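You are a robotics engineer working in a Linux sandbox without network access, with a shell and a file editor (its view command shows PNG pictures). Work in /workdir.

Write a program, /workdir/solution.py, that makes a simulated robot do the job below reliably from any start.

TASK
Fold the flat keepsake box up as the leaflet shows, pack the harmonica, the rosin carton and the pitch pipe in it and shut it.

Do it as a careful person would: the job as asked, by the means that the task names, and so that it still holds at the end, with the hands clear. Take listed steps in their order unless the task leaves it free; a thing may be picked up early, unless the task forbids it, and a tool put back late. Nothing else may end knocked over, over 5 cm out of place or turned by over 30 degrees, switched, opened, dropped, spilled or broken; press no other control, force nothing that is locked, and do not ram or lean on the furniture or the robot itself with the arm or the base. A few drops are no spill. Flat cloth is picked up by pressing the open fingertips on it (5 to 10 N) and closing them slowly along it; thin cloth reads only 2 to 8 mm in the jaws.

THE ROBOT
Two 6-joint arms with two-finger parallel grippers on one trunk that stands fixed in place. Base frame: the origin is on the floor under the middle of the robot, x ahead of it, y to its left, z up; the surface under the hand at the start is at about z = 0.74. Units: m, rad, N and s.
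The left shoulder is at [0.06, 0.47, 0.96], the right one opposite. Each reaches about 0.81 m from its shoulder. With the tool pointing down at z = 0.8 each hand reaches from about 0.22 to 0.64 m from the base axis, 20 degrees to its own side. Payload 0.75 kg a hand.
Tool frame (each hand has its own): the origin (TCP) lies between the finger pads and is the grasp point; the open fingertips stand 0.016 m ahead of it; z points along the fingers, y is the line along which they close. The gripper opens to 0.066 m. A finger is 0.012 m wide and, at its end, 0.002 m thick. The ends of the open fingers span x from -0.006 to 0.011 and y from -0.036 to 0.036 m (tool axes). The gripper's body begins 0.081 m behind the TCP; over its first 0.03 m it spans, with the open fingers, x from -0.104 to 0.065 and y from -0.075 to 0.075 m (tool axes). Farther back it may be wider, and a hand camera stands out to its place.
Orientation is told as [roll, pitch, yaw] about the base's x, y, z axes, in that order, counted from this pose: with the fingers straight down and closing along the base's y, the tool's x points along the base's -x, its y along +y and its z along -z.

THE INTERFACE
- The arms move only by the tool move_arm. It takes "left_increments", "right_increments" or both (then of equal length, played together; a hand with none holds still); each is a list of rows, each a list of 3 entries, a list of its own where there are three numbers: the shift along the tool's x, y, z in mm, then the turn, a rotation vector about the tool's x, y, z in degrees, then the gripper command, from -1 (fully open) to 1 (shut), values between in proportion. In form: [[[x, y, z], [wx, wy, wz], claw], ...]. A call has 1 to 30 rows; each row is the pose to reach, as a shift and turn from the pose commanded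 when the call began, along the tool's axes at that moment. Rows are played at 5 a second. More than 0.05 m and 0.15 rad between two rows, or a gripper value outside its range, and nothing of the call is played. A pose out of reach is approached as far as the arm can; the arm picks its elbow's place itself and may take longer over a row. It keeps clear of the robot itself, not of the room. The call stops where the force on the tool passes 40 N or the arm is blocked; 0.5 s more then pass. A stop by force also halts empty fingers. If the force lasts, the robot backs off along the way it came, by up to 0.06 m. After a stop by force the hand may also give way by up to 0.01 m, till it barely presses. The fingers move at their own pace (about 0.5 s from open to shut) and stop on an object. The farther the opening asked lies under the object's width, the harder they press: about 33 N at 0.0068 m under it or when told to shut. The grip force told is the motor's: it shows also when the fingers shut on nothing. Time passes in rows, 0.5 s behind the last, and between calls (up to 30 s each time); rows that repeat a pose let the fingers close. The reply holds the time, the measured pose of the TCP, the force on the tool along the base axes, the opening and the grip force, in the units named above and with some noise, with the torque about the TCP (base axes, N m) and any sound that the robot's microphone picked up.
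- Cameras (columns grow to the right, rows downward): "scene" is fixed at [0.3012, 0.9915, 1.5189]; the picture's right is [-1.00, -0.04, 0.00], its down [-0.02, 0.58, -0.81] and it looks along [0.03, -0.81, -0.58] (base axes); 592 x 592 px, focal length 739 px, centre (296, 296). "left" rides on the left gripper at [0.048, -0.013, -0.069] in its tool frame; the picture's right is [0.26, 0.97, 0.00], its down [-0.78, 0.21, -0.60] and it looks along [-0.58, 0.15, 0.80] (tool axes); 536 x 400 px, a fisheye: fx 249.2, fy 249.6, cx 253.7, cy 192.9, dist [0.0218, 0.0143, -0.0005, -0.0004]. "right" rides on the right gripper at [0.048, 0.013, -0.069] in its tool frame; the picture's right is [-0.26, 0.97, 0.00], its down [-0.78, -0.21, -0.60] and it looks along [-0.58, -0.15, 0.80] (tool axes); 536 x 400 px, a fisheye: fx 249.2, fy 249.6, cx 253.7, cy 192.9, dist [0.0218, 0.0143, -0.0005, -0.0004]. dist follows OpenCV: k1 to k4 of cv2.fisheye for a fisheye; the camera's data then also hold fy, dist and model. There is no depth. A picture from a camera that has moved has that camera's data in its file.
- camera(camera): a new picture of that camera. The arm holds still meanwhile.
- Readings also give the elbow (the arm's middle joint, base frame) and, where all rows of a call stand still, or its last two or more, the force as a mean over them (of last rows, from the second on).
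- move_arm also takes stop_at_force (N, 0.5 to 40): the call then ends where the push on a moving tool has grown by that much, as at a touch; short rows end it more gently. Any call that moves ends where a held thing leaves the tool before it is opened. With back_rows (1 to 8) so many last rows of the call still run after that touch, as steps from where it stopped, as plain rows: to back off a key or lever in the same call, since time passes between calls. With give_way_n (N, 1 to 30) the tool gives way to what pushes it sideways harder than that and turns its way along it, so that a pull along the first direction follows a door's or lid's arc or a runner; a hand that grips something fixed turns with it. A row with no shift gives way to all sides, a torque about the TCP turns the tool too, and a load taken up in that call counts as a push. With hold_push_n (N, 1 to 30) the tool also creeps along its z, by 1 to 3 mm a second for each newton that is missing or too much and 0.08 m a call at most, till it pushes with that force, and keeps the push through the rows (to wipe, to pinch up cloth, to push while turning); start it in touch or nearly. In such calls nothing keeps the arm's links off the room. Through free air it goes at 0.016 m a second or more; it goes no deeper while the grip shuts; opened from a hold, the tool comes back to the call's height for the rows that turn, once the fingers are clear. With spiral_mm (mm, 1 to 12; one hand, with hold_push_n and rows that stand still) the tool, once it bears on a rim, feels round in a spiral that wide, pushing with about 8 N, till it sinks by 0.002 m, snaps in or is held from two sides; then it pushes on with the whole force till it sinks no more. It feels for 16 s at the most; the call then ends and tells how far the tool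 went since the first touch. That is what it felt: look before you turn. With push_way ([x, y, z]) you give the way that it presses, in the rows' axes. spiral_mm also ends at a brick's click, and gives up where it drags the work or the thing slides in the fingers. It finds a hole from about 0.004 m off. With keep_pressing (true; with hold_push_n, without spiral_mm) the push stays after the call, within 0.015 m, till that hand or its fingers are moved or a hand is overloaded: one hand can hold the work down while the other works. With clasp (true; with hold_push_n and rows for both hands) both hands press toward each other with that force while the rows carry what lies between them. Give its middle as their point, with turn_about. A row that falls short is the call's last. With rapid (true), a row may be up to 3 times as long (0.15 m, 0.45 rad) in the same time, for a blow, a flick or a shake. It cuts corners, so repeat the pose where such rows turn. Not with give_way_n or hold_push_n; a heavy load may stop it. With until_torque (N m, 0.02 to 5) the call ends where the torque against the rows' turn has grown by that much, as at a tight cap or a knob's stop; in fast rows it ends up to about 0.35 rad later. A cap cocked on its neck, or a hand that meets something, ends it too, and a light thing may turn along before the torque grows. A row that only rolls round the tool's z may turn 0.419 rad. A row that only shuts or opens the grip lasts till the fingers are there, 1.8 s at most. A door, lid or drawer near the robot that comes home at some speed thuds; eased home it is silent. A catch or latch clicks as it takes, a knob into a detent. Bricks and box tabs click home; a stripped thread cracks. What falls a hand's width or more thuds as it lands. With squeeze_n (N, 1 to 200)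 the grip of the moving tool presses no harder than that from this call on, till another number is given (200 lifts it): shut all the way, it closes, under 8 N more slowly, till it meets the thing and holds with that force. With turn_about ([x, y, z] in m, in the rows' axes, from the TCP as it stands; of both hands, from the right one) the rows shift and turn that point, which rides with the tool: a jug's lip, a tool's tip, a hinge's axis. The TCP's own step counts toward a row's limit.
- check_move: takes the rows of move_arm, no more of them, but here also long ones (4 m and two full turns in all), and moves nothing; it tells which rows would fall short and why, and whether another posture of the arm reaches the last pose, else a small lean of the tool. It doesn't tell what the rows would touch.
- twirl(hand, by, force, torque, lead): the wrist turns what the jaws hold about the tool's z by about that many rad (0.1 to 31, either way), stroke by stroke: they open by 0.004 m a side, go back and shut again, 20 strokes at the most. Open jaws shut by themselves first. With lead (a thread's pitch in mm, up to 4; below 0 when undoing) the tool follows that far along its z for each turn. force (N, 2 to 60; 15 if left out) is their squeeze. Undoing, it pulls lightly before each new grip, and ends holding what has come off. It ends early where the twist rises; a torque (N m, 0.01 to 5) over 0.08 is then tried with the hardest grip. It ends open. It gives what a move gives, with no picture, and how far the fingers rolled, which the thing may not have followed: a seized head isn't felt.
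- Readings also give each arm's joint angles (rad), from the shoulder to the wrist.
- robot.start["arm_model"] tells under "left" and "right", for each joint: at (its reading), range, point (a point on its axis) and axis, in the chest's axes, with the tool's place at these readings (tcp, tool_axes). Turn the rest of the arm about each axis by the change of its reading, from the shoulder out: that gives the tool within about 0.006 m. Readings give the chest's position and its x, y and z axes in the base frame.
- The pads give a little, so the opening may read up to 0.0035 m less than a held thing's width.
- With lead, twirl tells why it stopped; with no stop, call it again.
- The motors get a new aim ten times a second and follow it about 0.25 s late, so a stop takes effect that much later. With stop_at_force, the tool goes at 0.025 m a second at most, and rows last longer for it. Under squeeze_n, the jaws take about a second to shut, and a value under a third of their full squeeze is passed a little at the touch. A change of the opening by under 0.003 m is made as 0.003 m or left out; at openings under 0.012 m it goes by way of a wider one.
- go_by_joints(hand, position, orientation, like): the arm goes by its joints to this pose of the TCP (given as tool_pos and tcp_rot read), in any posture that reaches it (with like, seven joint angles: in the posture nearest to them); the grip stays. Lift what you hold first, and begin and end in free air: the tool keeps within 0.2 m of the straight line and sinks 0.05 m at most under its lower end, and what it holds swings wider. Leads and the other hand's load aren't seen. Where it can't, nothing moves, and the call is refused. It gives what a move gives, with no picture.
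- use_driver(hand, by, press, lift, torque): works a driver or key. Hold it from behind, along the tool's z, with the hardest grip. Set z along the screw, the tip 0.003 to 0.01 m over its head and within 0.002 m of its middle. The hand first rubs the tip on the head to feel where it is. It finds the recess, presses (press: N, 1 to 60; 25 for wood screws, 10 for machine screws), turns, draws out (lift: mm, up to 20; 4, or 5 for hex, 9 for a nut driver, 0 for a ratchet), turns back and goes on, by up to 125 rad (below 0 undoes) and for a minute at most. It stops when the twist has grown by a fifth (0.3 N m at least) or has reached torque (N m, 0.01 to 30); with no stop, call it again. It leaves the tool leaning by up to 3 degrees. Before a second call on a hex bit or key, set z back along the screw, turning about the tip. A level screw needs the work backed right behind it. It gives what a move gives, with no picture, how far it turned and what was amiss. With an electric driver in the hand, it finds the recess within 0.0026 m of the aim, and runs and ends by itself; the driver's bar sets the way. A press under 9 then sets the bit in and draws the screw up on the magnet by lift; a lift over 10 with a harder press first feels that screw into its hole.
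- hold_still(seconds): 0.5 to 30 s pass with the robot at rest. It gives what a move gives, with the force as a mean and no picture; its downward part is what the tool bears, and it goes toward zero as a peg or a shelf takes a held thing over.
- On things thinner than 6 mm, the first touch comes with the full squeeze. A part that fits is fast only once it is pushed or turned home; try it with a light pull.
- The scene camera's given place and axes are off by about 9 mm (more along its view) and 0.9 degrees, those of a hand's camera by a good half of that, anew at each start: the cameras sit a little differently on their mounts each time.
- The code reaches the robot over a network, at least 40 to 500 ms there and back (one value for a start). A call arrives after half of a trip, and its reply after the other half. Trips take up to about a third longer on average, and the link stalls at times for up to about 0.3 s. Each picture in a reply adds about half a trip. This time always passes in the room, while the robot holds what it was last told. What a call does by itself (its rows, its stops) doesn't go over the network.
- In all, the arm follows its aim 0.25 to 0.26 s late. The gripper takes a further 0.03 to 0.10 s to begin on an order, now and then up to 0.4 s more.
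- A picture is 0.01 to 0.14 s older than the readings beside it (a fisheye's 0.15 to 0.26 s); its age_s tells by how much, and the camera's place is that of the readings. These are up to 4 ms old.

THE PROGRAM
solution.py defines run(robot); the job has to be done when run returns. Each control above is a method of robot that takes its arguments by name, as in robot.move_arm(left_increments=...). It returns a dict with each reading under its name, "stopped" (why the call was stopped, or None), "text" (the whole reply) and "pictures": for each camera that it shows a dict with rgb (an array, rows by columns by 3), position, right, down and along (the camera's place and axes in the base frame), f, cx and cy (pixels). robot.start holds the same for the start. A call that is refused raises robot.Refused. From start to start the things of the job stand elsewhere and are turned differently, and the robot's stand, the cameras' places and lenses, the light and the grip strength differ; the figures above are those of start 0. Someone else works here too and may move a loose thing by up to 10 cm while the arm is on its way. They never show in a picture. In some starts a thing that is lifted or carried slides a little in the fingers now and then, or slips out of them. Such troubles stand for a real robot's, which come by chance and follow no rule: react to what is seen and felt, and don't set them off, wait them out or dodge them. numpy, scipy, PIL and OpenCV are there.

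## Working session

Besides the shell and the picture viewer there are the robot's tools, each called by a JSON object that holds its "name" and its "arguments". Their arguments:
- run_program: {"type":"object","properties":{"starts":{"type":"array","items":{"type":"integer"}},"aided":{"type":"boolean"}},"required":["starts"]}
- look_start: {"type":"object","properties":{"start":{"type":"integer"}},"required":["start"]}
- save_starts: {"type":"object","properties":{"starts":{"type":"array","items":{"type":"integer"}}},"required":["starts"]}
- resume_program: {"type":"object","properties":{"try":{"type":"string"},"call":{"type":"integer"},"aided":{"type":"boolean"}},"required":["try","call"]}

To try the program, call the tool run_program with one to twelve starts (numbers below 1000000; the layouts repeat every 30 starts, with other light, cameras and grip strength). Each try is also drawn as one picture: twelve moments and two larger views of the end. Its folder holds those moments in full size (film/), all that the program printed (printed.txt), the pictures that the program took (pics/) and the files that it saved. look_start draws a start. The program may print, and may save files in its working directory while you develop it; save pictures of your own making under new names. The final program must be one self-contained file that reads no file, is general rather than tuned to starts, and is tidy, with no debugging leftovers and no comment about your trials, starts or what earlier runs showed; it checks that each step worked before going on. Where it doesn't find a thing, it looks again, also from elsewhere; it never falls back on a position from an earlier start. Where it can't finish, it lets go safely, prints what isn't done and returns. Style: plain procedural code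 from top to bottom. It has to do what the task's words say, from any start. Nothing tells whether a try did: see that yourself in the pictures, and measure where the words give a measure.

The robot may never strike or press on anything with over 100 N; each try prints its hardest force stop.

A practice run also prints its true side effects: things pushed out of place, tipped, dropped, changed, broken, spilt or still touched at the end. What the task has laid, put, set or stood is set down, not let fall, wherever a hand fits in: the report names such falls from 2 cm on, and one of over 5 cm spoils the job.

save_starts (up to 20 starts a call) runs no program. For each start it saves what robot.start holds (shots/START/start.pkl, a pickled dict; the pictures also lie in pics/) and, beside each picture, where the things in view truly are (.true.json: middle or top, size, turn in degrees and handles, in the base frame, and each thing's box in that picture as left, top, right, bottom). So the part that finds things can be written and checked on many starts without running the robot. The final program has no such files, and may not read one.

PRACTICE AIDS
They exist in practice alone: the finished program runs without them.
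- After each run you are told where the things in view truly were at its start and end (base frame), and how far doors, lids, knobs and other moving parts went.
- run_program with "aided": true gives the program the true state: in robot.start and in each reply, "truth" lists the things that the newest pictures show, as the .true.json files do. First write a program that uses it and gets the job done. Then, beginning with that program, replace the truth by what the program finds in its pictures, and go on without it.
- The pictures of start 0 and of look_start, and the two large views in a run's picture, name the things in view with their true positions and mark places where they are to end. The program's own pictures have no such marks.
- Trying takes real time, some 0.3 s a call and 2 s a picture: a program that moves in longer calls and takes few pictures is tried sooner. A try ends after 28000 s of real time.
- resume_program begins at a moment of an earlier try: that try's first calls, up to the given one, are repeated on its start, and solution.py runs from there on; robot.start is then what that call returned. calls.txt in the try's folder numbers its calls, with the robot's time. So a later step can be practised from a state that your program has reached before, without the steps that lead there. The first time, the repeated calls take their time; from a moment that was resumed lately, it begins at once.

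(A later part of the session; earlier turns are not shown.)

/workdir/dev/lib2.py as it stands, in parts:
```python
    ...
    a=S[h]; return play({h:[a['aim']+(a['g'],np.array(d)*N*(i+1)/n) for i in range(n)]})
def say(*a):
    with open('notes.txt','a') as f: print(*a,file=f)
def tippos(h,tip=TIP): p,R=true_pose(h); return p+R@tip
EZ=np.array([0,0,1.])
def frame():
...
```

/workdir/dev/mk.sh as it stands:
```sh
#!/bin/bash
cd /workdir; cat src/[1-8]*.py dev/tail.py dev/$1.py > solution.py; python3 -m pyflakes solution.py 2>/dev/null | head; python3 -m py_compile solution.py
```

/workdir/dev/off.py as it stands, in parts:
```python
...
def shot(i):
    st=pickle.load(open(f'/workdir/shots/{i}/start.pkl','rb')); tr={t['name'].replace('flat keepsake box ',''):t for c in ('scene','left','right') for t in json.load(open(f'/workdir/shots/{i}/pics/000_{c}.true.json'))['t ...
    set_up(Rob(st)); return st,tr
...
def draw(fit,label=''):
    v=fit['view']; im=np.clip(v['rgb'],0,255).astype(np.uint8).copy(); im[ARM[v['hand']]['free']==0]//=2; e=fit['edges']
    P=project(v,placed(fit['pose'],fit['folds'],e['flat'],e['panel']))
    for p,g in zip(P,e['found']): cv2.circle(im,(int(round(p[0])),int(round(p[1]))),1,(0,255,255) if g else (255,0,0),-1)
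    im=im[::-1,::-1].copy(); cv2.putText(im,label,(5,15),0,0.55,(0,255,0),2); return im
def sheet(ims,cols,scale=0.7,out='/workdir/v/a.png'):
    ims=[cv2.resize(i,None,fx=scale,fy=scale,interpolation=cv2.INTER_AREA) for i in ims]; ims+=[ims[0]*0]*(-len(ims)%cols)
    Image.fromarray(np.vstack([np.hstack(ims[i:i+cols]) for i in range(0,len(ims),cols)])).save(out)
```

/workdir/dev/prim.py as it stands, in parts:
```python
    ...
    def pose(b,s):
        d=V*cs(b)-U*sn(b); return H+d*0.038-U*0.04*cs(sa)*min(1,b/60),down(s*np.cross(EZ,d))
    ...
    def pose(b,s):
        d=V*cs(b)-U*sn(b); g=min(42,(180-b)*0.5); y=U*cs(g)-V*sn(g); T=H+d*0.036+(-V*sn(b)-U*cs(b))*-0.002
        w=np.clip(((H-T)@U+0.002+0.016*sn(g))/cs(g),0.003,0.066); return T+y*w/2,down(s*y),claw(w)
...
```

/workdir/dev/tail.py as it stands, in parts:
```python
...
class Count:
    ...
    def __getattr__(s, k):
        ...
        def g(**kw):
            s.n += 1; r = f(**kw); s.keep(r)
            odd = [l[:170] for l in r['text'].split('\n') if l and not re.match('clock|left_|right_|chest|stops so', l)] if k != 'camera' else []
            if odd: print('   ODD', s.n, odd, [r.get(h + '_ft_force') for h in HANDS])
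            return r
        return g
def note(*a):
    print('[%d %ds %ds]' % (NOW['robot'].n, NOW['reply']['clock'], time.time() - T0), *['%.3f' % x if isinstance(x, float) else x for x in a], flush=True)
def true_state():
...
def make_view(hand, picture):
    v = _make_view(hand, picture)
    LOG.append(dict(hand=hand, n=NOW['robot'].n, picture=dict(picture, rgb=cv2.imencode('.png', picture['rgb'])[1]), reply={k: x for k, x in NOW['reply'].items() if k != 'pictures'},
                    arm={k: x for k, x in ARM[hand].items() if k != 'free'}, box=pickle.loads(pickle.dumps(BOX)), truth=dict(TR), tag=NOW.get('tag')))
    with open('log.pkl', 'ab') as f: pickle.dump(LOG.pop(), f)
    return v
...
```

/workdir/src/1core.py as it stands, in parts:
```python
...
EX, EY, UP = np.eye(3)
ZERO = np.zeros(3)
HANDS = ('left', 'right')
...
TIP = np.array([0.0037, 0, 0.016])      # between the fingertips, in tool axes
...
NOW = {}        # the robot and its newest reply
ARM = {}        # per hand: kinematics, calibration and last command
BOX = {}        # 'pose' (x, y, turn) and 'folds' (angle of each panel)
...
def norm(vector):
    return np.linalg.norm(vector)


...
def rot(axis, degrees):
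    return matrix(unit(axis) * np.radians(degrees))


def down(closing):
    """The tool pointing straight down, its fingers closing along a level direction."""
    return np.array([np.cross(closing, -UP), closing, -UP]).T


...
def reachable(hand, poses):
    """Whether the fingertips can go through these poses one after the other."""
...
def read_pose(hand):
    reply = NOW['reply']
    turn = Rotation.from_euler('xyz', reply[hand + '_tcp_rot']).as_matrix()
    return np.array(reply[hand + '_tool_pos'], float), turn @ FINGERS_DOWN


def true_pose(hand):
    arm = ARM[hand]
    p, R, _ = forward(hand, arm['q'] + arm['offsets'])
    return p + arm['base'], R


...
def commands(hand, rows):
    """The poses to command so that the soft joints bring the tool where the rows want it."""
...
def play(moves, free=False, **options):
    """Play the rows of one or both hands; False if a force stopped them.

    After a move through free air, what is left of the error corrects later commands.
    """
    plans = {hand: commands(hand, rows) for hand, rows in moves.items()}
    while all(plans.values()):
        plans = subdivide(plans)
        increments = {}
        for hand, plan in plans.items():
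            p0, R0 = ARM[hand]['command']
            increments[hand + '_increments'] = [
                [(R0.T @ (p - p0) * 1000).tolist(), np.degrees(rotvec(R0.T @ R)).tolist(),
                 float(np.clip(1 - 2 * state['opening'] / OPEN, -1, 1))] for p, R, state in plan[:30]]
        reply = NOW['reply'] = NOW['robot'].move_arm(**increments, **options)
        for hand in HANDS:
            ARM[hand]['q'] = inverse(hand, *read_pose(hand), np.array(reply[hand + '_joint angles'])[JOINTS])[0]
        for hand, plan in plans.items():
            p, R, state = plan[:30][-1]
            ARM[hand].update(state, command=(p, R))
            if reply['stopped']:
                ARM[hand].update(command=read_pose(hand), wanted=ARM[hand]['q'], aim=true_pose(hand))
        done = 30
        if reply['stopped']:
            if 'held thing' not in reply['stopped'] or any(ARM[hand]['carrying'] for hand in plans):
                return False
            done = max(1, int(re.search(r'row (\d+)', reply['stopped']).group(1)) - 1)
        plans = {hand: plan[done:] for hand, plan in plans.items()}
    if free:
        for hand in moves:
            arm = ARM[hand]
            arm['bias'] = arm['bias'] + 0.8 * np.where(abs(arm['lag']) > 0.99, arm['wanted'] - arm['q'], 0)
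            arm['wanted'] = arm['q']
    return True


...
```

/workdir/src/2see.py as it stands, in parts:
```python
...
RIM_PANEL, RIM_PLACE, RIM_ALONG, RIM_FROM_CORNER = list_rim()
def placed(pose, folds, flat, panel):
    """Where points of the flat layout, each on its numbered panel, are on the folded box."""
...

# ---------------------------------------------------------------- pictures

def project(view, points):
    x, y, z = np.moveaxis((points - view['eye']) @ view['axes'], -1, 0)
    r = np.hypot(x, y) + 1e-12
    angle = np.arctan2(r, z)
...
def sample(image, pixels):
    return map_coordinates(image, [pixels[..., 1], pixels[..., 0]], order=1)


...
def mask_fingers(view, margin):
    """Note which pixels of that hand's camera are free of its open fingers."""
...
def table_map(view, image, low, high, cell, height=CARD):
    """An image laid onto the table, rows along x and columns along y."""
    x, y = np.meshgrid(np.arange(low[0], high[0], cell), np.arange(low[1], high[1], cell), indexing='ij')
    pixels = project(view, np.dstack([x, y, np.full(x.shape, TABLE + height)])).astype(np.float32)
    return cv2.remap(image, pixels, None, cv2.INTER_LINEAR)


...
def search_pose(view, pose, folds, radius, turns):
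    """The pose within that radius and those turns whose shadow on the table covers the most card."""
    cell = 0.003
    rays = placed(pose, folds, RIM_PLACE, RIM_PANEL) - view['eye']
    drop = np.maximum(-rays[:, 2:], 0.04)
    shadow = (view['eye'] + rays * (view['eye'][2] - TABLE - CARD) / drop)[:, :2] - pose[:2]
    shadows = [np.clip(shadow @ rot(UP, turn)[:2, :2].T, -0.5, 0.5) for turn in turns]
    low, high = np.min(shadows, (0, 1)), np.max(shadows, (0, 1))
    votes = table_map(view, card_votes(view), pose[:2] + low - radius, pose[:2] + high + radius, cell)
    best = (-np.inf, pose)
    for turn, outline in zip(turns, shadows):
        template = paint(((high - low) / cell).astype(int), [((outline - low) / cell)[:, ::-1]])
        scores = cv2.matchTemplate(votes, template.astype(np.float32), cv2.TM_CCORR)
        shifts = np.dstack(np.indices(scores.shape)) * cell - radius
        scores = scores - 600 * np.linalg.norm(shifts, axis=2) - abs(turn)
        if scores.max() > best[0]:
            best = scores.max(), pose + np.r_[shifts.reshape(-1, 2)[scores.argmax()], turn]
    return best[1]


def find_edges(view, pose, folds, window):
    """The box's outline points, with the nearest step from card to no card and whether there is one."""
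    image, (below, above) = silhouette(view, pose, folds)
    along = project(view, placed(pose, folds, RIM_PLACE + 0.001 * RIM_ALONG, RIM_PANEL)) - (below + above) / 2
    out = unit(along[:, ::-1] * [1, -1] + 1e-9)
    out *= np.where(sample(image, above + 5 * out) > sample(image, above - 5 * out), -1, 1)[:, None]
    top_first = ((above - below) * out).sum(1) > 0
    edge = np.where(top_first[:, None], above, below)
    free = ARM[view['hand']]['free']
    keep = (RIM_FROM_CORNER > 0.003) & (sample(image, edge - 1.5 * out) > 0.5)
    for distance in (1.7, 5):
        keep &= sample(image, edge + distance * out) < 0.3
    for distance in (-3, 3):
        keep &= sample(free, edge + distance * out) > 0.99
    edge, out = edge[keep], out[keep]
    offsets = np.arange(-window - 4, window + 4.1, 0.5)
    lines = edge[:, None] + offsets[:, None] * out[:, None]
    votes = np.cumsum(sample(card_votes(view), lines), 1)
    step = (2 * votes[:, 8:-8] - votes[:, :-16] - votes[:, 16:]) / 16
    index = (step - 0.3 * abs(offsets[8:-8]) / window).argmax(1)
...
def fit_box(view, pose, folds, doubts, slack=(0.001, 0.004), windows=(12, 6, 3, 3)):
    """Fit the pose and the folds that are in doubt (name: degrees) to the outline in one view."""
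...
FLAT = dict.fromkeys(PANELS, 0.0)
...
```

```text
truly, parts that move: flat keepsake box right side turns from 90 (shut) to 0 (open) degrees: 0 at the start, 0 to 0 on the way, 0 at the end; flat keepsake box back wall turns from 90 (shut) to 0 (open) degrees: -0 at the start, -0 to -0 on the way, -0 at the end; flat keepsake box left side turns from 90 (shut) to 0 (open) degrees: 0 at the start, 0 to 0 on the way, 0 at the end; flat keepsake box front wall turns from 90 (shut) to 0 (open) degrees: -0 at the start, -0 to -0 on the way, -0 at the end; flat keepsake box right front ear turns from 90 (shut) to 0 (open) degrees: -0 at the start, -0 to -0 on the way, -0 at the end; flat keepsake box right back ear turns from 90 (shut) to 0 (open) degrees: 0 at the start, 0 to 0 on the way, 0 at the end; flat keepsake box wall top turns from 90 (shut) to 0 (open) degrees: -0 at the start, -0 to -0 on the way, -0 at the end; flat keepsake box left back ear turns from 90 (shut) to 0 (open) degrees: 0 at the start, 0 to 0 on the way, 0 at the end
left joints allow a turn about the tool's z of: [5.411, -0.524]"] [[-11.2, 14.3, -1.2], [0.6, 0.4, 0.0]]
   ODD 75 ["left joints allow a turn about the tool's z of: [5.411, -0.524]"] [[-12.6, 12.8, -1.2], [2.6, 0.5, -0.8]]
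   ODD 77 ["left joints allow a turn about the tool's z of: [4.363, -1.571]"] [[-17.7, 16.2, -3.6], [0.8, 0.8, -0.3]]
   ODD 78 ["left joints allow a turn about the tool's z of: [4.363, -1.571]"] [[22.6, -19.5, 1.4], [0.9, 0.8, -0.2]]
[79 115s 103s] calibrated 0.275 [0.94 0.91 0.91 0.89 0.9  0.88 0.92 0.92 0.93 0.94 0.94 0.84 0.74 0.92 0.93 0.94 0.92 0.91 0.93] [  0.382  -0.2   -13.22 ] (array([-0.053,  0.67 , -0.798,  1.911, -1.981,  0.052]), array([0.01 , 2.255, 3.782])) (array([ 0.161, -0.219, -0.23 , -1.882,  0.141,  1.274]), array([-0.097, -2.111, -2.68 ]))
[79 115s 103s] CHECKPOINT cal
   ODD 80 ["left joints allow a turn about the tool's z of: [3.665, -2.269]"] [[9.3, -9.4, 3.1], [1.1, 0.9, -0.1]]
   ODD 81 ["left joints allow a turn about the tool's z of: [3.665, -2.269]"] [[-9.0, 7.6, -6.5], [1.4, 1.1, -1.2]]
   ODD 83 ["left joints allow a turn about the tool's z of: [3.491, -2.443]"] [[-11.6, 5.8, -4.6], [1.0, 0.5, 0.1]]
   ODD 84 ["left joints allow a turn about the tool's z of: [3.491, -2.443]"] [[-3.0, 2.0, -0.3], [1.5, 0.8, -0.5]]
   ODD 86 ["left joints allow a turn about the tool's z of: [1.745, -4.189]"] [[9.6, -4.2, 2.7], [1.0, 0.7, -0.9]]
   ODD 87 ["left joints allow a turn about the tool's z of: [1.92, -4.189]"] [[12.5, -5.2, 4.1], [1.0, 0.2, -0.1]]
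   ODD 89 ["left joints allow a turn about the tool's z of: [2.094, -3.84]"] [[-10.7, 9.3, -6.5], [1.5, 0.4, -0.7]]
   ODD 90 ["left joints allow a turn about the tool's z of: [2.094, -3.84]"] [[13.2, -12.0, 4.5], [0.8, 0.4, 0.6]]
[91 133s 119s] surveyed
   ODD 92 ["left joints allow a turn about the tool's z of: [3.665, -2.443]"] [[8.5, -6.5, 3.0], [0.6, 0.6, -0.1]]
   ODD 93 ["left joints allow a turn about the tool's z of: [3.665, -2.443]"] [[-2.5, 2.9, 0.3], [1.2, 0.2, 0.1]]
[93 138s 122s] err [ 1.123  0.304 -2.334]
   ODD 94 ['left hand out of reach, approached as far as the arm can: row 8 (row 8: the arm is stretched; short by 0.03 m and 0.0 rad)', "left joints allow a turn about the tool's z of: [3.316, -2.618]"] [[11.7, -4.5, -1.0], [1.1, 0.7, -0.9]]
[94 138s 124s] [0.5907, 0.3058, 0.9626] [0.299 0.308 0.991]
   ODD 95 ["left joints allow a turn about the tool's z of: [3.665, -2.269]"] [[8.3, -5.7, 3.5], [0.0, -0.7, -0.1]]
[95 138s 125s] [0.2733, 0.3101, 0.9872]

start 24: the program ran to its end; ended at 163 s after 95 calls; force stops 0; side effects: none; picture: runs/064_start24/film.png
truly, at the start (base frame, m): flat keepsake box middle [0.404, -0.26, 0.741], turned 149.0 degrees; harmonica middle [0.514, 0.024, 0.749], turned 46.0 degrees; flat keepsake box inside top [0.403, -0.261, 0.743], turned 149.0 degrees; rosin carton middle [0.311, -0.008, 0.749], turned -177.0 degrees; pitch pipe middle [0.417, 0.154, 0.748], turned -145.0 degrees; flat keepsake box right side middle [0.303, -0.2, 0.741], turned to 0.0 degrees (shut 90.0, open 0.0); flat keepsake box right back ear middle [0.241, -0.304, 0.741], turned to 0.0 degrees (shut 90.0, open 0.0); flat keepsake box right front ear middle [0.366, -0.095, 0.741], turned to -0.0 degrees (shut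 90.0, open 0.0); flat keepsake box back wall middle [0.341, -0.365, 0.741], turned to -0.0 degrees (shut 90.0, open 0.0); flat keepsake box front wall middle [0.466, -0.155, 0.741], turned to -0.0 degrees (shut 90.0, open 0.0); flat keepsake box wall top middle [0.481, -0.13, 0.741], turned to -0.0 degrees (shut 90.0, open 0.0); flat keepsake box left side middle [0.504, -0.32, 0.741], turned to 0.0 degrees (shut 90.0, open 0.0); flat keepsake box inner wall middle [0.495, -0.105, 0.741], turned to -0.0 degrees (shut 90.0, open 0.0); flat keepsake box left back ear middle [0.442, -0.424, 0.741], turned to 0.0 degrees (shut 90.0, open 0.0); flat keepsake box left front ear middle [0.567, -0.214, 0.741], turned to -0.0 degrees (shut 90.0, open 0.0); flat keepsake box right lid wing middle [0.187, -0.413, 0.741], turned to 0.0 degrees (shut 90.0, open 0.0)
truly, at the end (base frame, m): flat keepsake box middle [0.404, -0.26, 0.741], turned 149.0 degrees; harmonica middle [0.514, 0.024, 0.749], turned 46.0 degrees; flat keepsake box inside top [0.403, -0.261, 0.743], turned 149.0 degrees; rosin carton middle [0.311, -0.008, 0.749], turned -177.0 degrees; pitch pipe middle [0.417, 0.154, 0.748], turned -145.0 degrees; flat keepsake box lid middle [0.281, -0.465, 0.741], turned to 0.0 degrees (shut 90.0, open 0.0); flat keepsake box back wall middle [0.341, -0.365, 0.741], turned to -0.0 degrees (shut 90.0, open 0.0); flat keepsake box right lid wing middle [0.187, -0.413, 0.741], turned to 0.0 degrees (shut 90.0, open 0.0); flat keepsake box right back ear middle [0.241, -0.304, 0.741], turned to 0.0 degrees (shut 90.0, open 0.0); flat keepsake box left lid wing middle [0.371, -0.523, 0.741], turned to 0.0 degrees (shut 90.0, open 0.0); flat keepsake box left back ear middle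 [0.442, -0.424, 0.741], turned to 0.0 degrees (shut 90.0, open 0.0); flat keepsake box lid flap middle [0.224, -0.562, 0.741], turned to 0.0 degrees (shut 90.0, open 0.0); flat keepsake box right side middle [0.303, -0.2, 0.741], turned to 0.0 degrees (shut 90.0, open 0.0); flat keepsake box left side middle [0.504, -0.32, 0.741], turned to 0.0 degrees (shut 90.0, open 0.0); flat keepsake box front wall middle [0.466, -0.155, 0.741], turned to -0.0 degrees (shut 90.0, open 0.0); flat keepsake box right front ear middle [0.366, -0.095, 0.741], turned to -0.0 degrees (shut 90.0, open 0.0)
truly, parts that move: flat keepsake box right side turns from 90 (shut) to 0 (open) degrees: 0 at the start, 0 to 0 on the way, 0 at the end; flat keepsake box right back ear turns from 90 (shut) to 0 (open) degrees: 0 at the start, 0 to 0 on the way, 0 at the end; flat keepsake box right front ear turns from 90 (shut) to 0 (open) degrees: -0 at the start, -0 to -0 on the way, -0 at the end; flat keepsake box back wall turns from 90 (shut) to 0 (open) degrees: -0 at the start, -0 to -0 on the way, -0 at the end; flat keepsake box front wall turns from 90 (shut) to 0 (open) degrees: -0 at the start, -0 to -0 on the way, -0 at the end; flat keepsake box wall top turns from 90 (shut) to 0 (open) degrees: -0 at the start, -0 to -0 on the way, -0 at the end; flat keepsake box left side turns from 90 (shut) to 0 (open) degrees: 0 at the start, 0 to 0 on the way, 0 at the end; flat keepsake box inner wall turns from 90 (shut) to 0 (open) degrees: -0 at the start, -0 to -0 on the way, -0 at the end
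["left joints allow a turn about the tool's z of: [5.411, -0.698]"] [[10.1, -10.5, -4.1], [0.7, -0.2, -0.1]]
   ODD 75 ["left joints allow a turn about the tool's z of: [5.411, -0.698]"] [[-7.1, 6.6, -4.6], [0.4, 0.2, 0.2]]
   ODD 77 ["left joints allow a turn about the tool's z of: [4.189, -1.92]"] [[3.5, -2.8, -4.6], [1.0, 0.8, -0.1]]
   ODD 78 ["left joints allow a turn about the tool's z of: [4.189, -1.92]"] [[1.7, -0.1, -5.5], [0.0, -0.4, -0.1]]
[79 131s 122s] calibrated 0.224 [0.92 0.88 0.9  0.9  0.72 0.81 0.81 0.93 0.91 0.93 0.95 0.94 0.96 0.9  0.88 0.94 0.87 0.92 0.93] [  0.409  -0.256 -30.278] (array([-0.97 , -0.016,  0.051,  0.867,  0.77 , -2.541]), array([0.136, 2.024, 0.43 ])) (array([-0.573, -0.619, -0.285,  3.55 , -0.978, -1.374]), array([-0.129, -2.18 , -3.993]))
[79 131s 122s] CHECKPOINT cal
   ODD 80 ["left joints allow a turn about the tool's z of: [3.665, -2.269]"] [[10.6, -8.3, 3.4], [0.5, 0.1, -0.2]]
   ODD 81 ["left joints allow a turn about the tool's z of: [3.665, -2.269]"] [[3.2, -0.8, 5.0], [1.4, -0.3, 0.8]]
   ODD 83 ["left joints allow a turn about the tool's z of: [3.491, -2.443]"] [[-11.8, 7.5, -4.6], [1.6, -0.1, 0.0]]
   ODD 84 ["left joints allow a turn about the tool's z of: [3.491, -2.443]"] [[-5.6, 4.5, -5.5], [1.7, -0.7, -0.1]]
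   ODD 86 ["left joints allow a turn about the tool's z of: [1.92, -4.014]"] [[10.8, -5.0, 3.9], [0.6, 0.2, 0.0]]
   ODD 87 ["left joints allow a turn about the tool's z of: [1.92, -4.014]"] [[10.9, -5.6, 2.5], [0.2, 0.2, -0.6]]
   ODD 89 ["left joints allow a turn about the tool's z of: [2.269, -3.665]"] [[-10.7, 10.0, -5.7], [-0.3, 0.4, 0.3]]
   ODD 90 ["left joints allow a turn about the tool's z of: [2.269, -3.665]"] [[2.2, -2.7, 4.3], [0.0, 0.1, -0.3]]
[91 152s 137s] surveyed
   ODD 92 ["left joints allow a turn about the tool's z of: [3.665, -2.269]"] [[8.8, -5.8, 1.7], [0.7, 0.6, -0.3]]
   ODD 93 ["left joints allow a turn about the tool's z of: [3.665, -2.269]"] [[-7.3, 4.9, -4.2], [1.3, 0.4, -0.1]]
[93 157s 140s] err [-0.568 -0.11  -3.416]
   ODD 94 ['left hand out of reach, approached as far as the arm can: row 8 (row 8: the arm is stretched; short by 0.036 m and 0.0 rad)', "left joints allow a turn about the tool's z of: [3.316, -2.618]"] [[-3.7, 1.4, 0.7], [0.0, -0.2, 0.4]]
[94 157s 141s] [0.5894, 0.2928, 0.9975] [0.306 0.29  0.997]
   ODD 95 ["left joints allow a turn about the tool's z of: [3.665, -2.269]"] [[5.9, -5.6, 1.8], [0.3, 0.4, -0.1]]
[95 157s 143s] [0.2718, 0.2894, 0.9911]

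start 27: the program ran to its end; ended at 158 s after 95 calls; force stops 0; side effects: none; picture: runs/064_start27/film.png
truly, at the start (base frame, m): flat keepsake box middle [0.442, -0.22, 0.741], turned -178.0 degrees; harmonica middle [0.302, 0.055, 0.749], turned 108.0 degrees; flat keepsake box inside top [0.442, -0.222, 0.743], turned -178.0 degrees; rosin carton middle [0.519, 0.123, 0.749], turned -131.0 degrees; pitch pipe middle [0.344, 0.172, 0.748], turned 159.0 degrees; flat keepsake box right side middle [0.325, -0.224, 0.741], turned to 0.0 degrees (shut 90.0, open 0.0); flat keepsake box right front ear middle [0.321, -0.102, 0.741], turned to -0.0 degrees (shut 90.0, open 0.0); flat keepsake box front wall middle [0.438, -0.098, 0.741], turned to -0.0 degrees (shut 90.0, open 0.0); flat keepsake box inner wall middle [0.436, -0.04, 0.741], turned to 0.0 degrees (shut 90.0, open 0.0); flat keepsake box wall top middle [0.437, -0.069, 0.741], turned to -0.0 degrees (shut 90.0, open 0.0); flat keepsake box right back ear middle [0.33, -0.346, 0.741], turned to 0.0 degrees (shut 90.0, open 0.0); flat keepsake box back wall middle [0.447, -0.342, 0.741], turned to -0.0 degrees (shut 90.0, open 0.0); flat keepsake box left side middle [0.559, -0.216, 0.741], turned to 0.0 degrees (shut 90.0, open 0.0); flat keepsake box left front ear middle [0.555, -0.093, 0.741], turned to -0.0 degrees (shut 90.0, open 0.0); flat keepsake box left back ear middle [0.564, -0.337, 0.741], turned to 0.0 degrees (shut 90.0, open 0.0); flat keepsake box right lid wing middle [0.344, -0.466, 0.741], turned to 0.0 degrees (shut 90.0, open 0.0)
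truly, at the end (base frame, m): flat keepsake box middle [0.442, -0.22, 0.741], turned -178.0 degrees; harmonica middle [0.302, 0.055, 0.749], turned 108.0 degrees; flat keepsake box inside top [0.442, -0.222, 0.743], turned -178.0 degrees; rosin carton middle [0.519, 0.123, 0.749], turned -131.0 degrees; pitch pipe middle [0.344, 0.172, 0.748], turned 159.0 degrees; flat keepsake box right lid wing middle [0.344, -0.466, 0.741], turned to 0.0 degrees (shut 90.0, open 0.0); flat keepsake box right back ear middle [0.33, -0.346, 0.741], turned to 0.0 degrees (shut 90.0, open 0.0); flat keepsake box lid middle [0.451, -0.459, 0.741], turned to 0.0 degrees (shut 90.0, open 0.0); flat keepsake box back wall middle [0.447, -0.342, 0.741], turned to -0.0 degrees (shut 90.0, open 0.0); flat keepsake box right side middle [0.325, -0.224, 0.741], turned to 0.0 degrees (shut 90.0, open 0.0); flat keepsake box lid flap middle [0.455, -0.571, 0.741], turned to 0.0 degrees (shut 90.0, open 0.0); flat keepsake box left lid wing middle [0.558, -0.459, 0.741], turned to 0.0 degrees (shut 90.0, open 0.0); flat keepsake box left back ear middle [0.564, -0.337, 0.741], turned to 0.0 degrees (shut 90.0, open 0.0); flat keepsake box right front ear middle [0.321, -0.102, 0.741], turned to -0.0 degrees (shut 90.0, open 0.0); flat keepsake box left side middle [0.559, -0.216, 0.741], turned to 0.0 degrees (shut 90.0, open 0.0); flat keepsake box front wall middle [0.438, -0.098, 0.741], turned to -0.0 degrees (shut 90.0, open 0.0)
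truly, parts that move: flat keepsake box right side turns from 90 (shut) to 0 (open) degrees: 0 at the start, 0 to 0 on the way, 0 at the end; flat keepsake box right front ear turns from 90 (shut) to 0 (open) degrees: -0 at the start, -0 to -0 on the way, -0 at the end; flat keepsake box front wall turns from 90 (shut) to 0 (open) degrees: -0 at the start, -0 to -0 on the way, -0 at the end; flat keepsake box inner wall turns from 90 (shut) to 0 (open) degrees: 0 at the start, 0 to 0 on the way, 0 at the end; flat keepsake box wall top turns from 90 (shut) to 0 (open) degrees: -0 at the start, -0 to -0 on the way, -0 at the end; flat keepsake box right back ear turns from 90 (shut) to 0 (open) degrees: 0 at the start, 0 to 0 on the way, 0 at the end; flat keepsake box back wall turns from 90 (shut) to 0 (open) degrees: -0 at the start, -0 to -0 on the way, -0 at the end; flat keepsake box left side turns from 90 (shut) to 0 (open) degrees: 0 at the start, 0 to 0 on the way, 0 at the end
eft joints allow a turn about the tool's z of: [5.411, -0.524]"] [[-11.5, 14.4, -0.8], [2.3, -0.5, 0.5]]
   ODD 75 ["left joints allow a turn about the tool's z of: [5.411, -0.524]"] [[1.7, -1.8, 3.2], [1.3, 0.2, -0.2]]
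   ODD 77 ["left joints allow a turn about the tool's z of: [4.189, -1.745]"] [[-16.5, 14.9, -2.2], [1.2, -0.1, -0.1]]
   ODD 78 ["left joints allow a turn about the tool's z of: [4.189, -1.745]"] [[-17.7, 15.1, -2.8], [1.1, 1.3, -0.8]]
[79 128s 121s] calibrated 0.274 [0.94 0.91 0.91 0.87 0.9  0.86 0.85 0.92 0.94 0.92 0.93 0.84 0.74 0.72 0.93 0.94 0.92 0.89 0.94] [ 0.441 -0.218  2.658] (array([-1.824, -0.282,  0.283,  4.684,  1.914,  0.925]), array([0.546, 2.993, 1.505])) (array([ 0.14 , -0.477,  0.133,  1.44 , -0.231,  3.275]), array([-0.598, -3.081, -3.201]))
[79 128s 121s] CHECKPOINT cal
   ODD 80 ["left joints allow a turn about the tool's z of: [3.665, -2.269]"] [[10.7, -9.9, 2.7], [1.0, 1.0, 0.0]]
   ODD 81 ["left joints allow a turn about the tool's z of: [3.665, -2.269]"] [[3.9, -1.3, -3.0], [1.1, 0.5, 0.3]]
   ODD 83 ["left joints allow a turn about the tool's z of: [3.491, -2.443]"] [[-11.2, 7.4, -4.2], [0.7, 0.8, -0.1]]
   ODD 84 ["left joints allow a turn about the tool's z of: [3.491, -2.443]"] [[14.0, -8.0, 4.8], [0.8, 0.3, 0.1]]
   ODD 86 ["left joints allow a turn about the tool's z of: [1.92, -4.189]"] [[10.8, -5.5, 2.1], [0.8, -0.9, -0.6]]
   ODD 87 ["left joints allow a turn about the tool's z of: [1.92, -4.189]"] [[-10.0, 4.7, -5.6], [0.8, -0.2, -0.4]]
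   ODD 89 ["left joints allow a turn about the tool's z of: [2.094, -3.84]"] [[-10.5, 9.2, -6.1], [1.1, 1.2, -1.1]]
   ODD 90 ["left joints allow a turn about the tool's z of: [2.094, -3.84]"] [[13.1, -13.8, 4.6], [1.1, 0.1, 0.5]]
[91 147s 138s] surveyed
   ODD 92 ["left joints allow a turn about the tool's z of: [3.665, -2.443]"] [[9.1, -6.9, 2.2], [0.7, 0.4, -0.2]]
   ODD 93 ["left joints allow a turn about the tool's z of: [3.665, -2.443]"] [[-6.8, 5.4, -2.9], [1.0, 1.1, -0.4]]
[93 152s 141s] err [-0.162  0.379 -2.477]
   ODD 94 ['left hand out of reach, approached as far as the arm can: row 7 (row 7: the arm is stretched; short by 0.007 m and 0.0 rad)', "left joints allow a turn about the tool's z of: [3.316, -2.793]"] [[-9.5, 3.9, -1.8], [1.2, -0.4, 0.3]]
[94 152s 143s] [0.5871, 0.2762, 1.0094] [0.314 0.296 0.997]
   ODD 95 ["left joints allow a turn about the tool's z of: [3.665, -2.269]"] [[7.3, -5.7, 2.2], [-0.4, -1.1, -0.8]]
[95 152s 145s] [0.2701, 0.2982, 0.989]
```

```bash
cd /workdir; ls -l --time-style=full-iso runs/06[4-9]*/printed.txt runs/06[4-9]*/ck_cal.pkl | awk '{print $7,$9}'
```

```text
20:34:05.126743867 runs/064_start1/ck_cal.pkl
20:34:27.698344322 runs/064_start1/printed.txt
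20:34:15.826033400 runs/064_start21/ck_cal.pkl
20:34:37.695251732 runs/064_start21/printed.txt
20:34:36.154603570 runs/064_start24/ck_cal.pkl
20:34:57.203025865 runs/064_start24/printed.txt
20:34:19.339886573 runs/064_start27/ck_cal.pkl
20:34:42.515122410 runs/064_start27/printed.txt
20:34:06.845634027 runs/064_start5/ck_cal.pkl
20:34:28.165395036 runs/064_start5/printed.txt
20:35:09.162970120 runs/064_start9/ck_cal.pkl
20:35:28.096380369 runs/064_start9/printed.txt
```

```bash
cd /workdir; python3 - <<'E'
s=open('dev/tail.py').read()
s=s.replace("'clock|left_|right_|chest|stops so'","'clock|left_|right_|chest|stops so|left joints|right joints|stopped: None'")
s=s.replace("if odd: print('   ODD', s.n, odd, [r.get(h + '_ft_force') for h in HANDS])","if odd: say('   ODD', s.n, odd, [r.get(h + '_ft_force') for h in HANDS])")
s=s.replace("def note(*a):\n    print(","def say(*a):\n    with open('notes.txt', 'a') as f: print(*a, file=f)\ndef note(*a):\n    say(").replace(", flush=True)",")")
open('dev/tail.py','w').write(s)
s=open('src/1core.py').read()
old=s[s.index("        for hand, plan in plans.items():\n            p, R, state = plan[:30][-1]"):s.index("        plans = {hand: plan[done:]")]
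new='''        short = re.search(r'out of reach.*?row (\\d+)', reply['text'])
        done = int(short.group(1)) if short else 30
        for hand, plan in plans.items():
            arm = ARM[hand]
            p, R, state = plan[:done][-1]
            arm.update(state, command=(p, R))
            if reply['stopped']:
                arm.update(command=read_pose(hand), wanted=arm['q'], aim=true_pose(hand))
            elif f'{hand} hand out of reach' in reply['text']:
                arm.update(wanted=arm['q'], aim=true_pose(hand))
                arm['command'] = commands(hand, [arm['aim'] + (0, ZERO, TIP)])[0][:2]
        if reply['stopped']:
            if 'held thing' not in reply['stopped'] or any(ARM[hand]['carrying'] for hand in plans):
                return False
            done = max(1, int(re.search(r'row (\\d+)', reply['stopped']).group(1)) - 1)
'''
s=s.replace(old,new)
open('src/1core.py','w').write(s)
E
cat >> dev/off.py <<'E'
def load(run):
    out=[]
    with open(f'/workdir/runs/{run}/log.pkl','rb') as f:
        while True:
            try: out.append(pickle.load(f))
            except EOFError: return out
def viewof(e,cal=None,margin=4):
    h=e['hand']; ARM[h]=dict(e['arm']); NOW['reply']=e['reply']; BOX.clear(); BOX.update(e['box'])
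    if cal: ARM[h].update({k:cal[h][k] for k in ('offsets','base','mount','yellows')})
    v=make_view(h,dict(e['picture'],rgb=cv2.imdecode(e['picture']['rgb'],1))); mask_fingers(v,margin); return v
def ckof(run,name): return pickle.load(open(f'/workdir/runs/{run}/ck_{name}.pkl','rb'))
E
cat > /tmp/t3.py <<'E'
exec(open('/workdir/dev/off.py').read())
ims=[]
for s_ in (1,5,9,21,24,27):
    run='064_start%d'%s_; L=load(run); A,B=ckof(run,'cal')[:2]; out={'left':[],'right':[]}
    for k,e in enumerate(L[1:]):
        if e['tag'] or 'yellows' not in e['arm'] or e['reply'][e['hand']+'_grip_width']<0.06: continue
        v=viewof(e,A); f=fit_box(v,B['pose'],FLAT,{}); out[e['hand']].append(np.r_[(f['pose']-B['pose'])*[1000,1000,1],f['share']])
        if s_==9 and k%2: ims.append(draw(f,'%d %.2f'%(k,f['share'])))
    for h in out: o=np.array(out[h]); print(s_,h,len(o),'mean',o.mean(0),'sd',o.std(0),np.array(A[h]['yellows']))
sheet(ims[:12],4)
E
python3 /tmp/t3.py
```

```text
1 left 8 mean [-0.36  0.14 -0.09  0.88] sd [0.59 0.43 0.12 0.06] [0.18 0.34]
1 right 11 mean [-0.34  0.85  0.    0.91] sd [0.61 0.79 0.13 0.02] [0.18 0.34]
5 left 8 mean [-0.18  0.07 -0.03  0.81] sd [0.42 0.56 0.09 0.09] [0.22 0.4 ]
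5 right 11 mean [-0.03  0.77 -0.05  0.82] sd [0.88 0.63 0.24 0.12] [0.21 0.4 ]
9 left 17 mean [0.08 0.14 0.   0.66] sd [0.27 0.42 0.09 0.17] [0.2  0.36]
9 right 21 mean [-0.3  -0.02  0.    0.66] sd [0.56 0.81 0.12 0.17] [0.2  0.36]
21 left 8 mean [ 0.06 -0.03  0.02  0.91] sd [0.18 0.26 0.06 0.04] [0.18 0.34]
21 right 11 mean [ 0.01  0.36 -0.05  0.91] sd [0.44 0.78 0.08 0.02] [0.16 0.32]
24 left 8 mean [-0.    0.12  0.02  0.91] sd [0.39 0.29 0.09 0.03] [0.21 0.38]
24 right 11 mean [ 0.11  0.27 -0.03  0.87] sd [0.57 0.92 0.2  0.06] [0.23 0.4 ]
27 left 8 mean [-0.05 -0.17 -0.02  0.92] sd [0.12 0.31 0.09 0.04] [0.18 0.33]
27 right 11 mean [-0.18  0.51  0.01  0.9 ] sd [0.52 0.62 0.15 0.03] [0.16 0.33]
```

View /workdir/v/a.png

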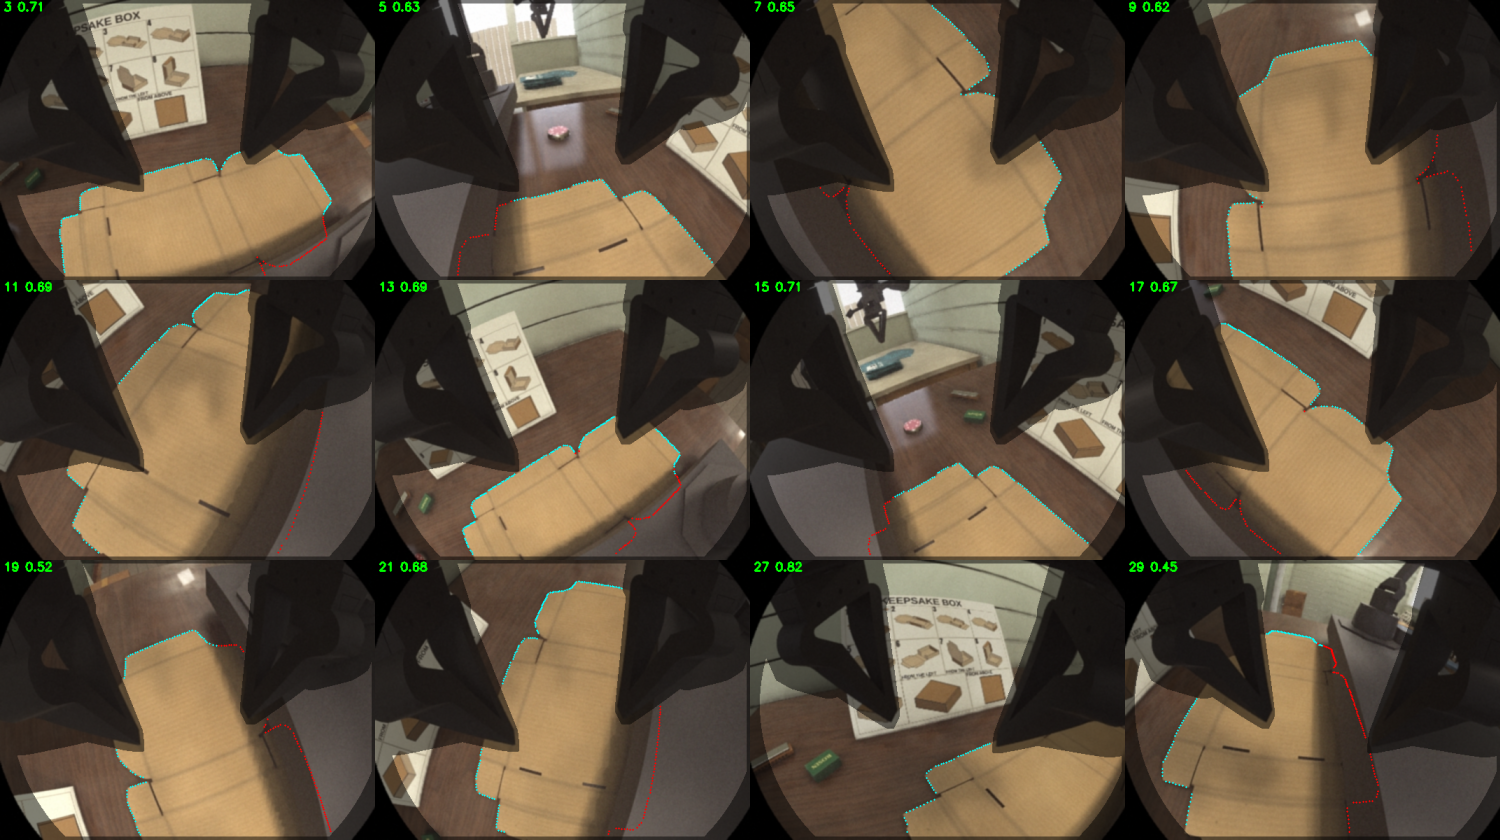

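```bash
cd /workdir; python3 - <<'E'
s=open('src/2see.py').read()
s=s.replace("    best = (-np.inf, pose)\n","    votes[:max(0, int((SHADE - pose[0] - low[0] + radius) / cell))] = 0\n    best = (-np.inf, pose)\n")
s=s.replace("    keep = (RIM_FROM_CORNER > 0.003) & (sample(image, edge - 1.5 * out) > 0.5)\n","    keep = (RIM_FROM_CORNER > 0.003) & (sample(image, edge - 1.5 * out) > 0.5)\n    keep &= placed(pose, folds, RIM_PLACE, RIM_PANEL)[:, 0] > SHADE\n")
s=s.replace("# ---------------------------------------------------------------- pictures\n","# ---------------------------------------------------------------- pictures\n\nSHADE = 0.205       # nearer than this x the trunk shades or hides the table\n\n")
open('src/2see.py','w').write(s)
E
cat > /tmp/t4.py <<'E'
exec(open('/workdir/dev/off.py').read())
ims=[]
for s_ in (1,5,9,21,24,27):
    run='064_start%d'%s_; L=[e for e in load(run) if e['tag']=='items']
    for e in L:
        v=viewof(e); im=table_map(v,v['rgb']*(0.4+0.6*ARM['left']['free'][...,None]),(0.18,-0.1),(0.72,0.48),0.0015,0.015); ims.append(np.uint8(np.clip(im*1.3,0,255))[::-1,::-1])
sheet(ims,6,0.66)
E
python3 /tmp/t4.py
```

```text
(no output)
```

View /workdir/v/a.png

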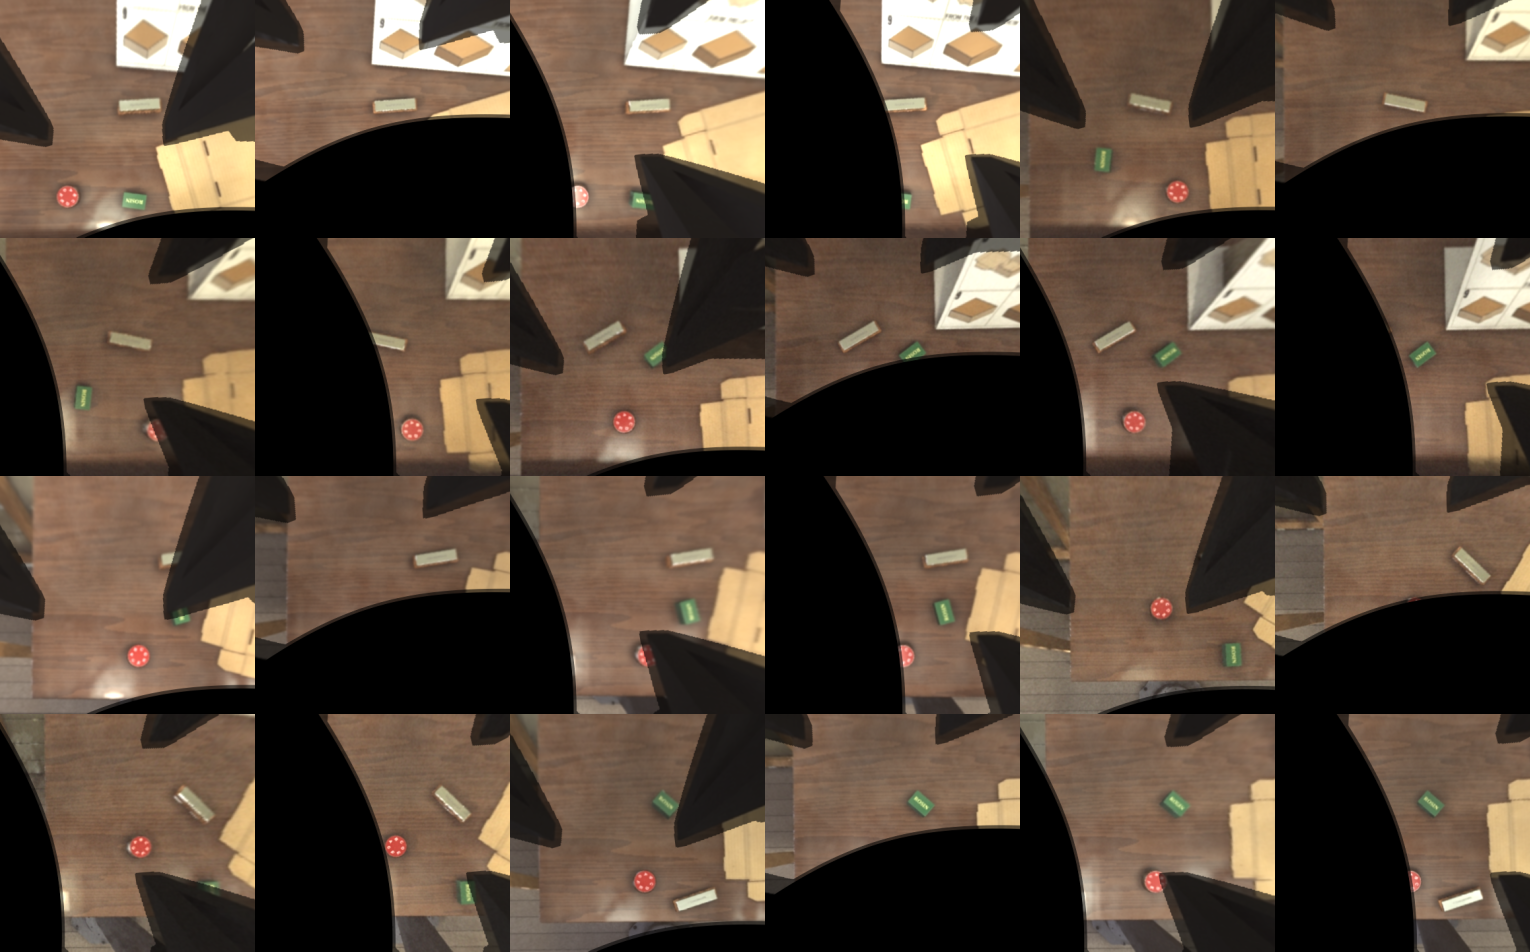

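```bash
cd /workdir; cat > /tmp/t5.py <<'E'
exec(open('/workdir/dev/off.py').read())
for i in range(30):
    st,tr=shot(i); out=[]
    for n in ('harmonica','rosin carton','pitch pipe'):
        if n not in tr: out.append(n+' ?'); continue
        t=tr[n]; c=np.r_[t['centre'][:2],0.745]; d=rot(UP,t['yaw'])@EY; res=[]
        ds=[d] if n!='pitch pipe' else [rot(UP,a)@EY for a in range(0,180,15)]
        for tilt in (16,22,28,34):
            if any(reachable('left',[(c,rot(k*d,-tilt)@down(s*k*d))]) for d in ds for k in (1,-1) for s in (1,-1)): res=tilt; break
        out.append('%s (%.2f,%.2f) r%.2f %s'%(n[:4],c[0],c[1],norm(c[:2]-[0.06,0.47]),res))
    lf=tr.get('box leaflet'); print(i,' | '.join(out),'| leaflet',lf and lf['centre'][:2],lf and lf.get('size'))
print(tr['harmonica'],tr['rosin carton'])
E
python3 /tmp/t5.py
```

```text
0 harm (0.40,0.23) r0.41 16 | rosi (0.52,0.13) r0.58 16 | pitc (0.27,0.13) r0.40 16 | leaflet None None
1 harm (0.49,0.15) r0.53 16 | rosi (0.27,0.17) r0.37 16 | pitc (0.28,0.32) r0.27 16 | leaflet [0.661, -0.013] [0.42, 0.193, 0.265]
2 harm (0.41,0.21) r0.44 16 | rosi (0.31,0.10) r0.44 16 | pitc (0.29,0.21) r0.35 16 | leaflet None None
3 harm (0.55,0.13) r0.60 16 | rosi (0.33,0.15) r0.42 16 | pitc (0.41,0.17) r0.46 16 | leaflet None None
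4 harm (0.36,0.22) r0.40 16 | rosi (0.36,0.15) r0.44 16 | pitc (0.27,0.14) r0.39 16 | leaflet None None
5 harm (0.48,0.18) r0.51 16 | rosi (0.35,0.29) r0.35 16 | pitc (0.28,0.12) r0.41 16 | leaflet [0.679, -0.171] [0.42, 0.193, 0.265]
6 harm (0.56,0.12) r0.61 16 | rosi (0.31,0.12) r0.43 16 | pitc (0.54,0.01) r0.66 22 | leaflet None None
7 harm (0.63,0.10) r0.68 [] | rosi (0.55,0.07) r0.63 34 | pitc (0.66,0.23) r0.65 16 | leaflet None None
8 harm (0.54,0.27) r0.52 16 | rosi (0.54,0.15) r0.58 16 | pitc (0.42,0.23) r0.43 16 | leaflet None None
9 harm (0.49,0.27) r0.47 16 | rosi (0.45,0.15) r0.50 16 | pitc (0.29,0.22) r0.34 16 | leaflet [0.609, -0.117] [0.42, 0.193, 0.265]
10 harm (0.44,0.32) r0.41 16 | rosi (0.36,0.37) r0.32 16 | pitc (0.28,0.21) r0.34 16 | leaflet None None
11 harm (0.64,0.08) r0.70 [] | rosi (0.41,0.17) r0.46 16 | pitc (0.51,0.30) r0.48 16 | leaflet None None
12 harm (0.48,0.15) r0.53 16 | rosi (0.39,0.32) r0.36 16 | pitc (0.27,0.31) r0.27 16 | leaflet None None
13 harm (0.40,0.21) r0.42 16 | rosi (0.48,0.12) r0.55 16 | pitc (0.29,0.21) r0.35 16 | leaflet None None
14 harm (0.40,0.23) r0.41 16 | rosi (0.27,0.34) r0.25 16 | pitc (0.54,0.23) r0.53 16 | leaflet None None
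15 harm (0.59,0.12) r0.64 16 | rosi (0.30,0.11) r0.43 16 | pitc (0.47,0.15) r0.52 16 | leaflet None None
16 harm (0.58,0.28) r0.56 16 | rosi (0.47,0.33) r0.43 16 | pitc (0.33,0.27) r0.33 16 | leaflet None None
17 harm (0.40,0.16) r0.46 16 | rosi (0.28,0.13) r0.40 16 | pitc (0.28,0.24) r0.32 16 | leaflet None None
18 harm (0.54,0.37) r0.49 16 | rosi (0.41,0.14) r0.48 16 | pitc (0.45,0.22) r0.47 16 | leaflet None None
19 harm (0.34,0.39) r0.29 16 | rosi (0.28,0.25) r0.31 16 | pitc (0.44,0.28) r0.43 16 | leaflet None None
20 harm (0.34,0.29) r0.33 16 | rosi (0.30,0.18) r0.37 16 | pitc (0.42,0.20) r0.45 16 | leaflet [0.641, -0.034] [0.42, 0.193, 0.265]
21 harm (0.52,0.07) r0.61 16 | rosi (0.40,0.08) r0.52 16 | pitc (0.30,0.17) r0.39 16 | leaflet None None
22 harm (0.62,0.11) r0.67 [] | rosi (0.33,0.09) r0.47 16 | pitc (0.34,0.27) r0.35 16 | leaflet None None
23 harm (0.45,0.12) r0.53 16 | rosi (0.44,0.19) r0.47 16 | pitc (0.32,0.18) r0.39 16 | leaflet None None
24 harm (0.51,0.02) r0.64 [] | rosi (0.31,-0.01) r0.54 16 | pitc (0.42,0.15) r0.48 16 | leaflet None None
25 harm (0.40,0.37) r0.35 16 | rosi (0.58,0.24) r0.57 16 | pitc (0.27,0.30) r0.27 16 | leaflet None None
26 harm (0.46,0.22) r0.47 16 | rosi (0.31,0.39) r0.26 16 | pitc (0.37,0.27) r0.37 16 | leaflet [0.647, 0.045] [0.42, 0.193, 0.265]
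27 harm (0.30,0.06) r0.48 16 | rosi (0.52,0.12) r0.58 16 | pitc (0.34,0.17) r0.41 16 | leaflet None None
28 harm (0.43,0.29) r0.42 16 | rosi (0.43,0.16) r0.48 16 | pitc (0.29,0.16) r0.38 16 | leaflet None None
29 harm (0.53,0.19) r0.55 16 | rosi (0.29,0.11) r0.43 16 | pitc (0.40,0.12) r0.49 16 | leaflet None None
{'name': 'harmonica', 'centre': [0.529, 0.191, 0.749], 'size': [0.1, 0.027, 0.018], 'yaw': -8.0, 'tilt': 0, 'foot_top_z': [0.74, 0.758], 'box': [484, 74, 527, 144]} {'name': 'rosin carton', 'centre': [0.288, 0.107, 0.749], 'size': [0.052, 0.034, 0.018], 'yaw': 131.0, 'tilt': 0, 'foot_top_z': [0.74, 0.758], 'box': [438, -67, 513, 7]}
```

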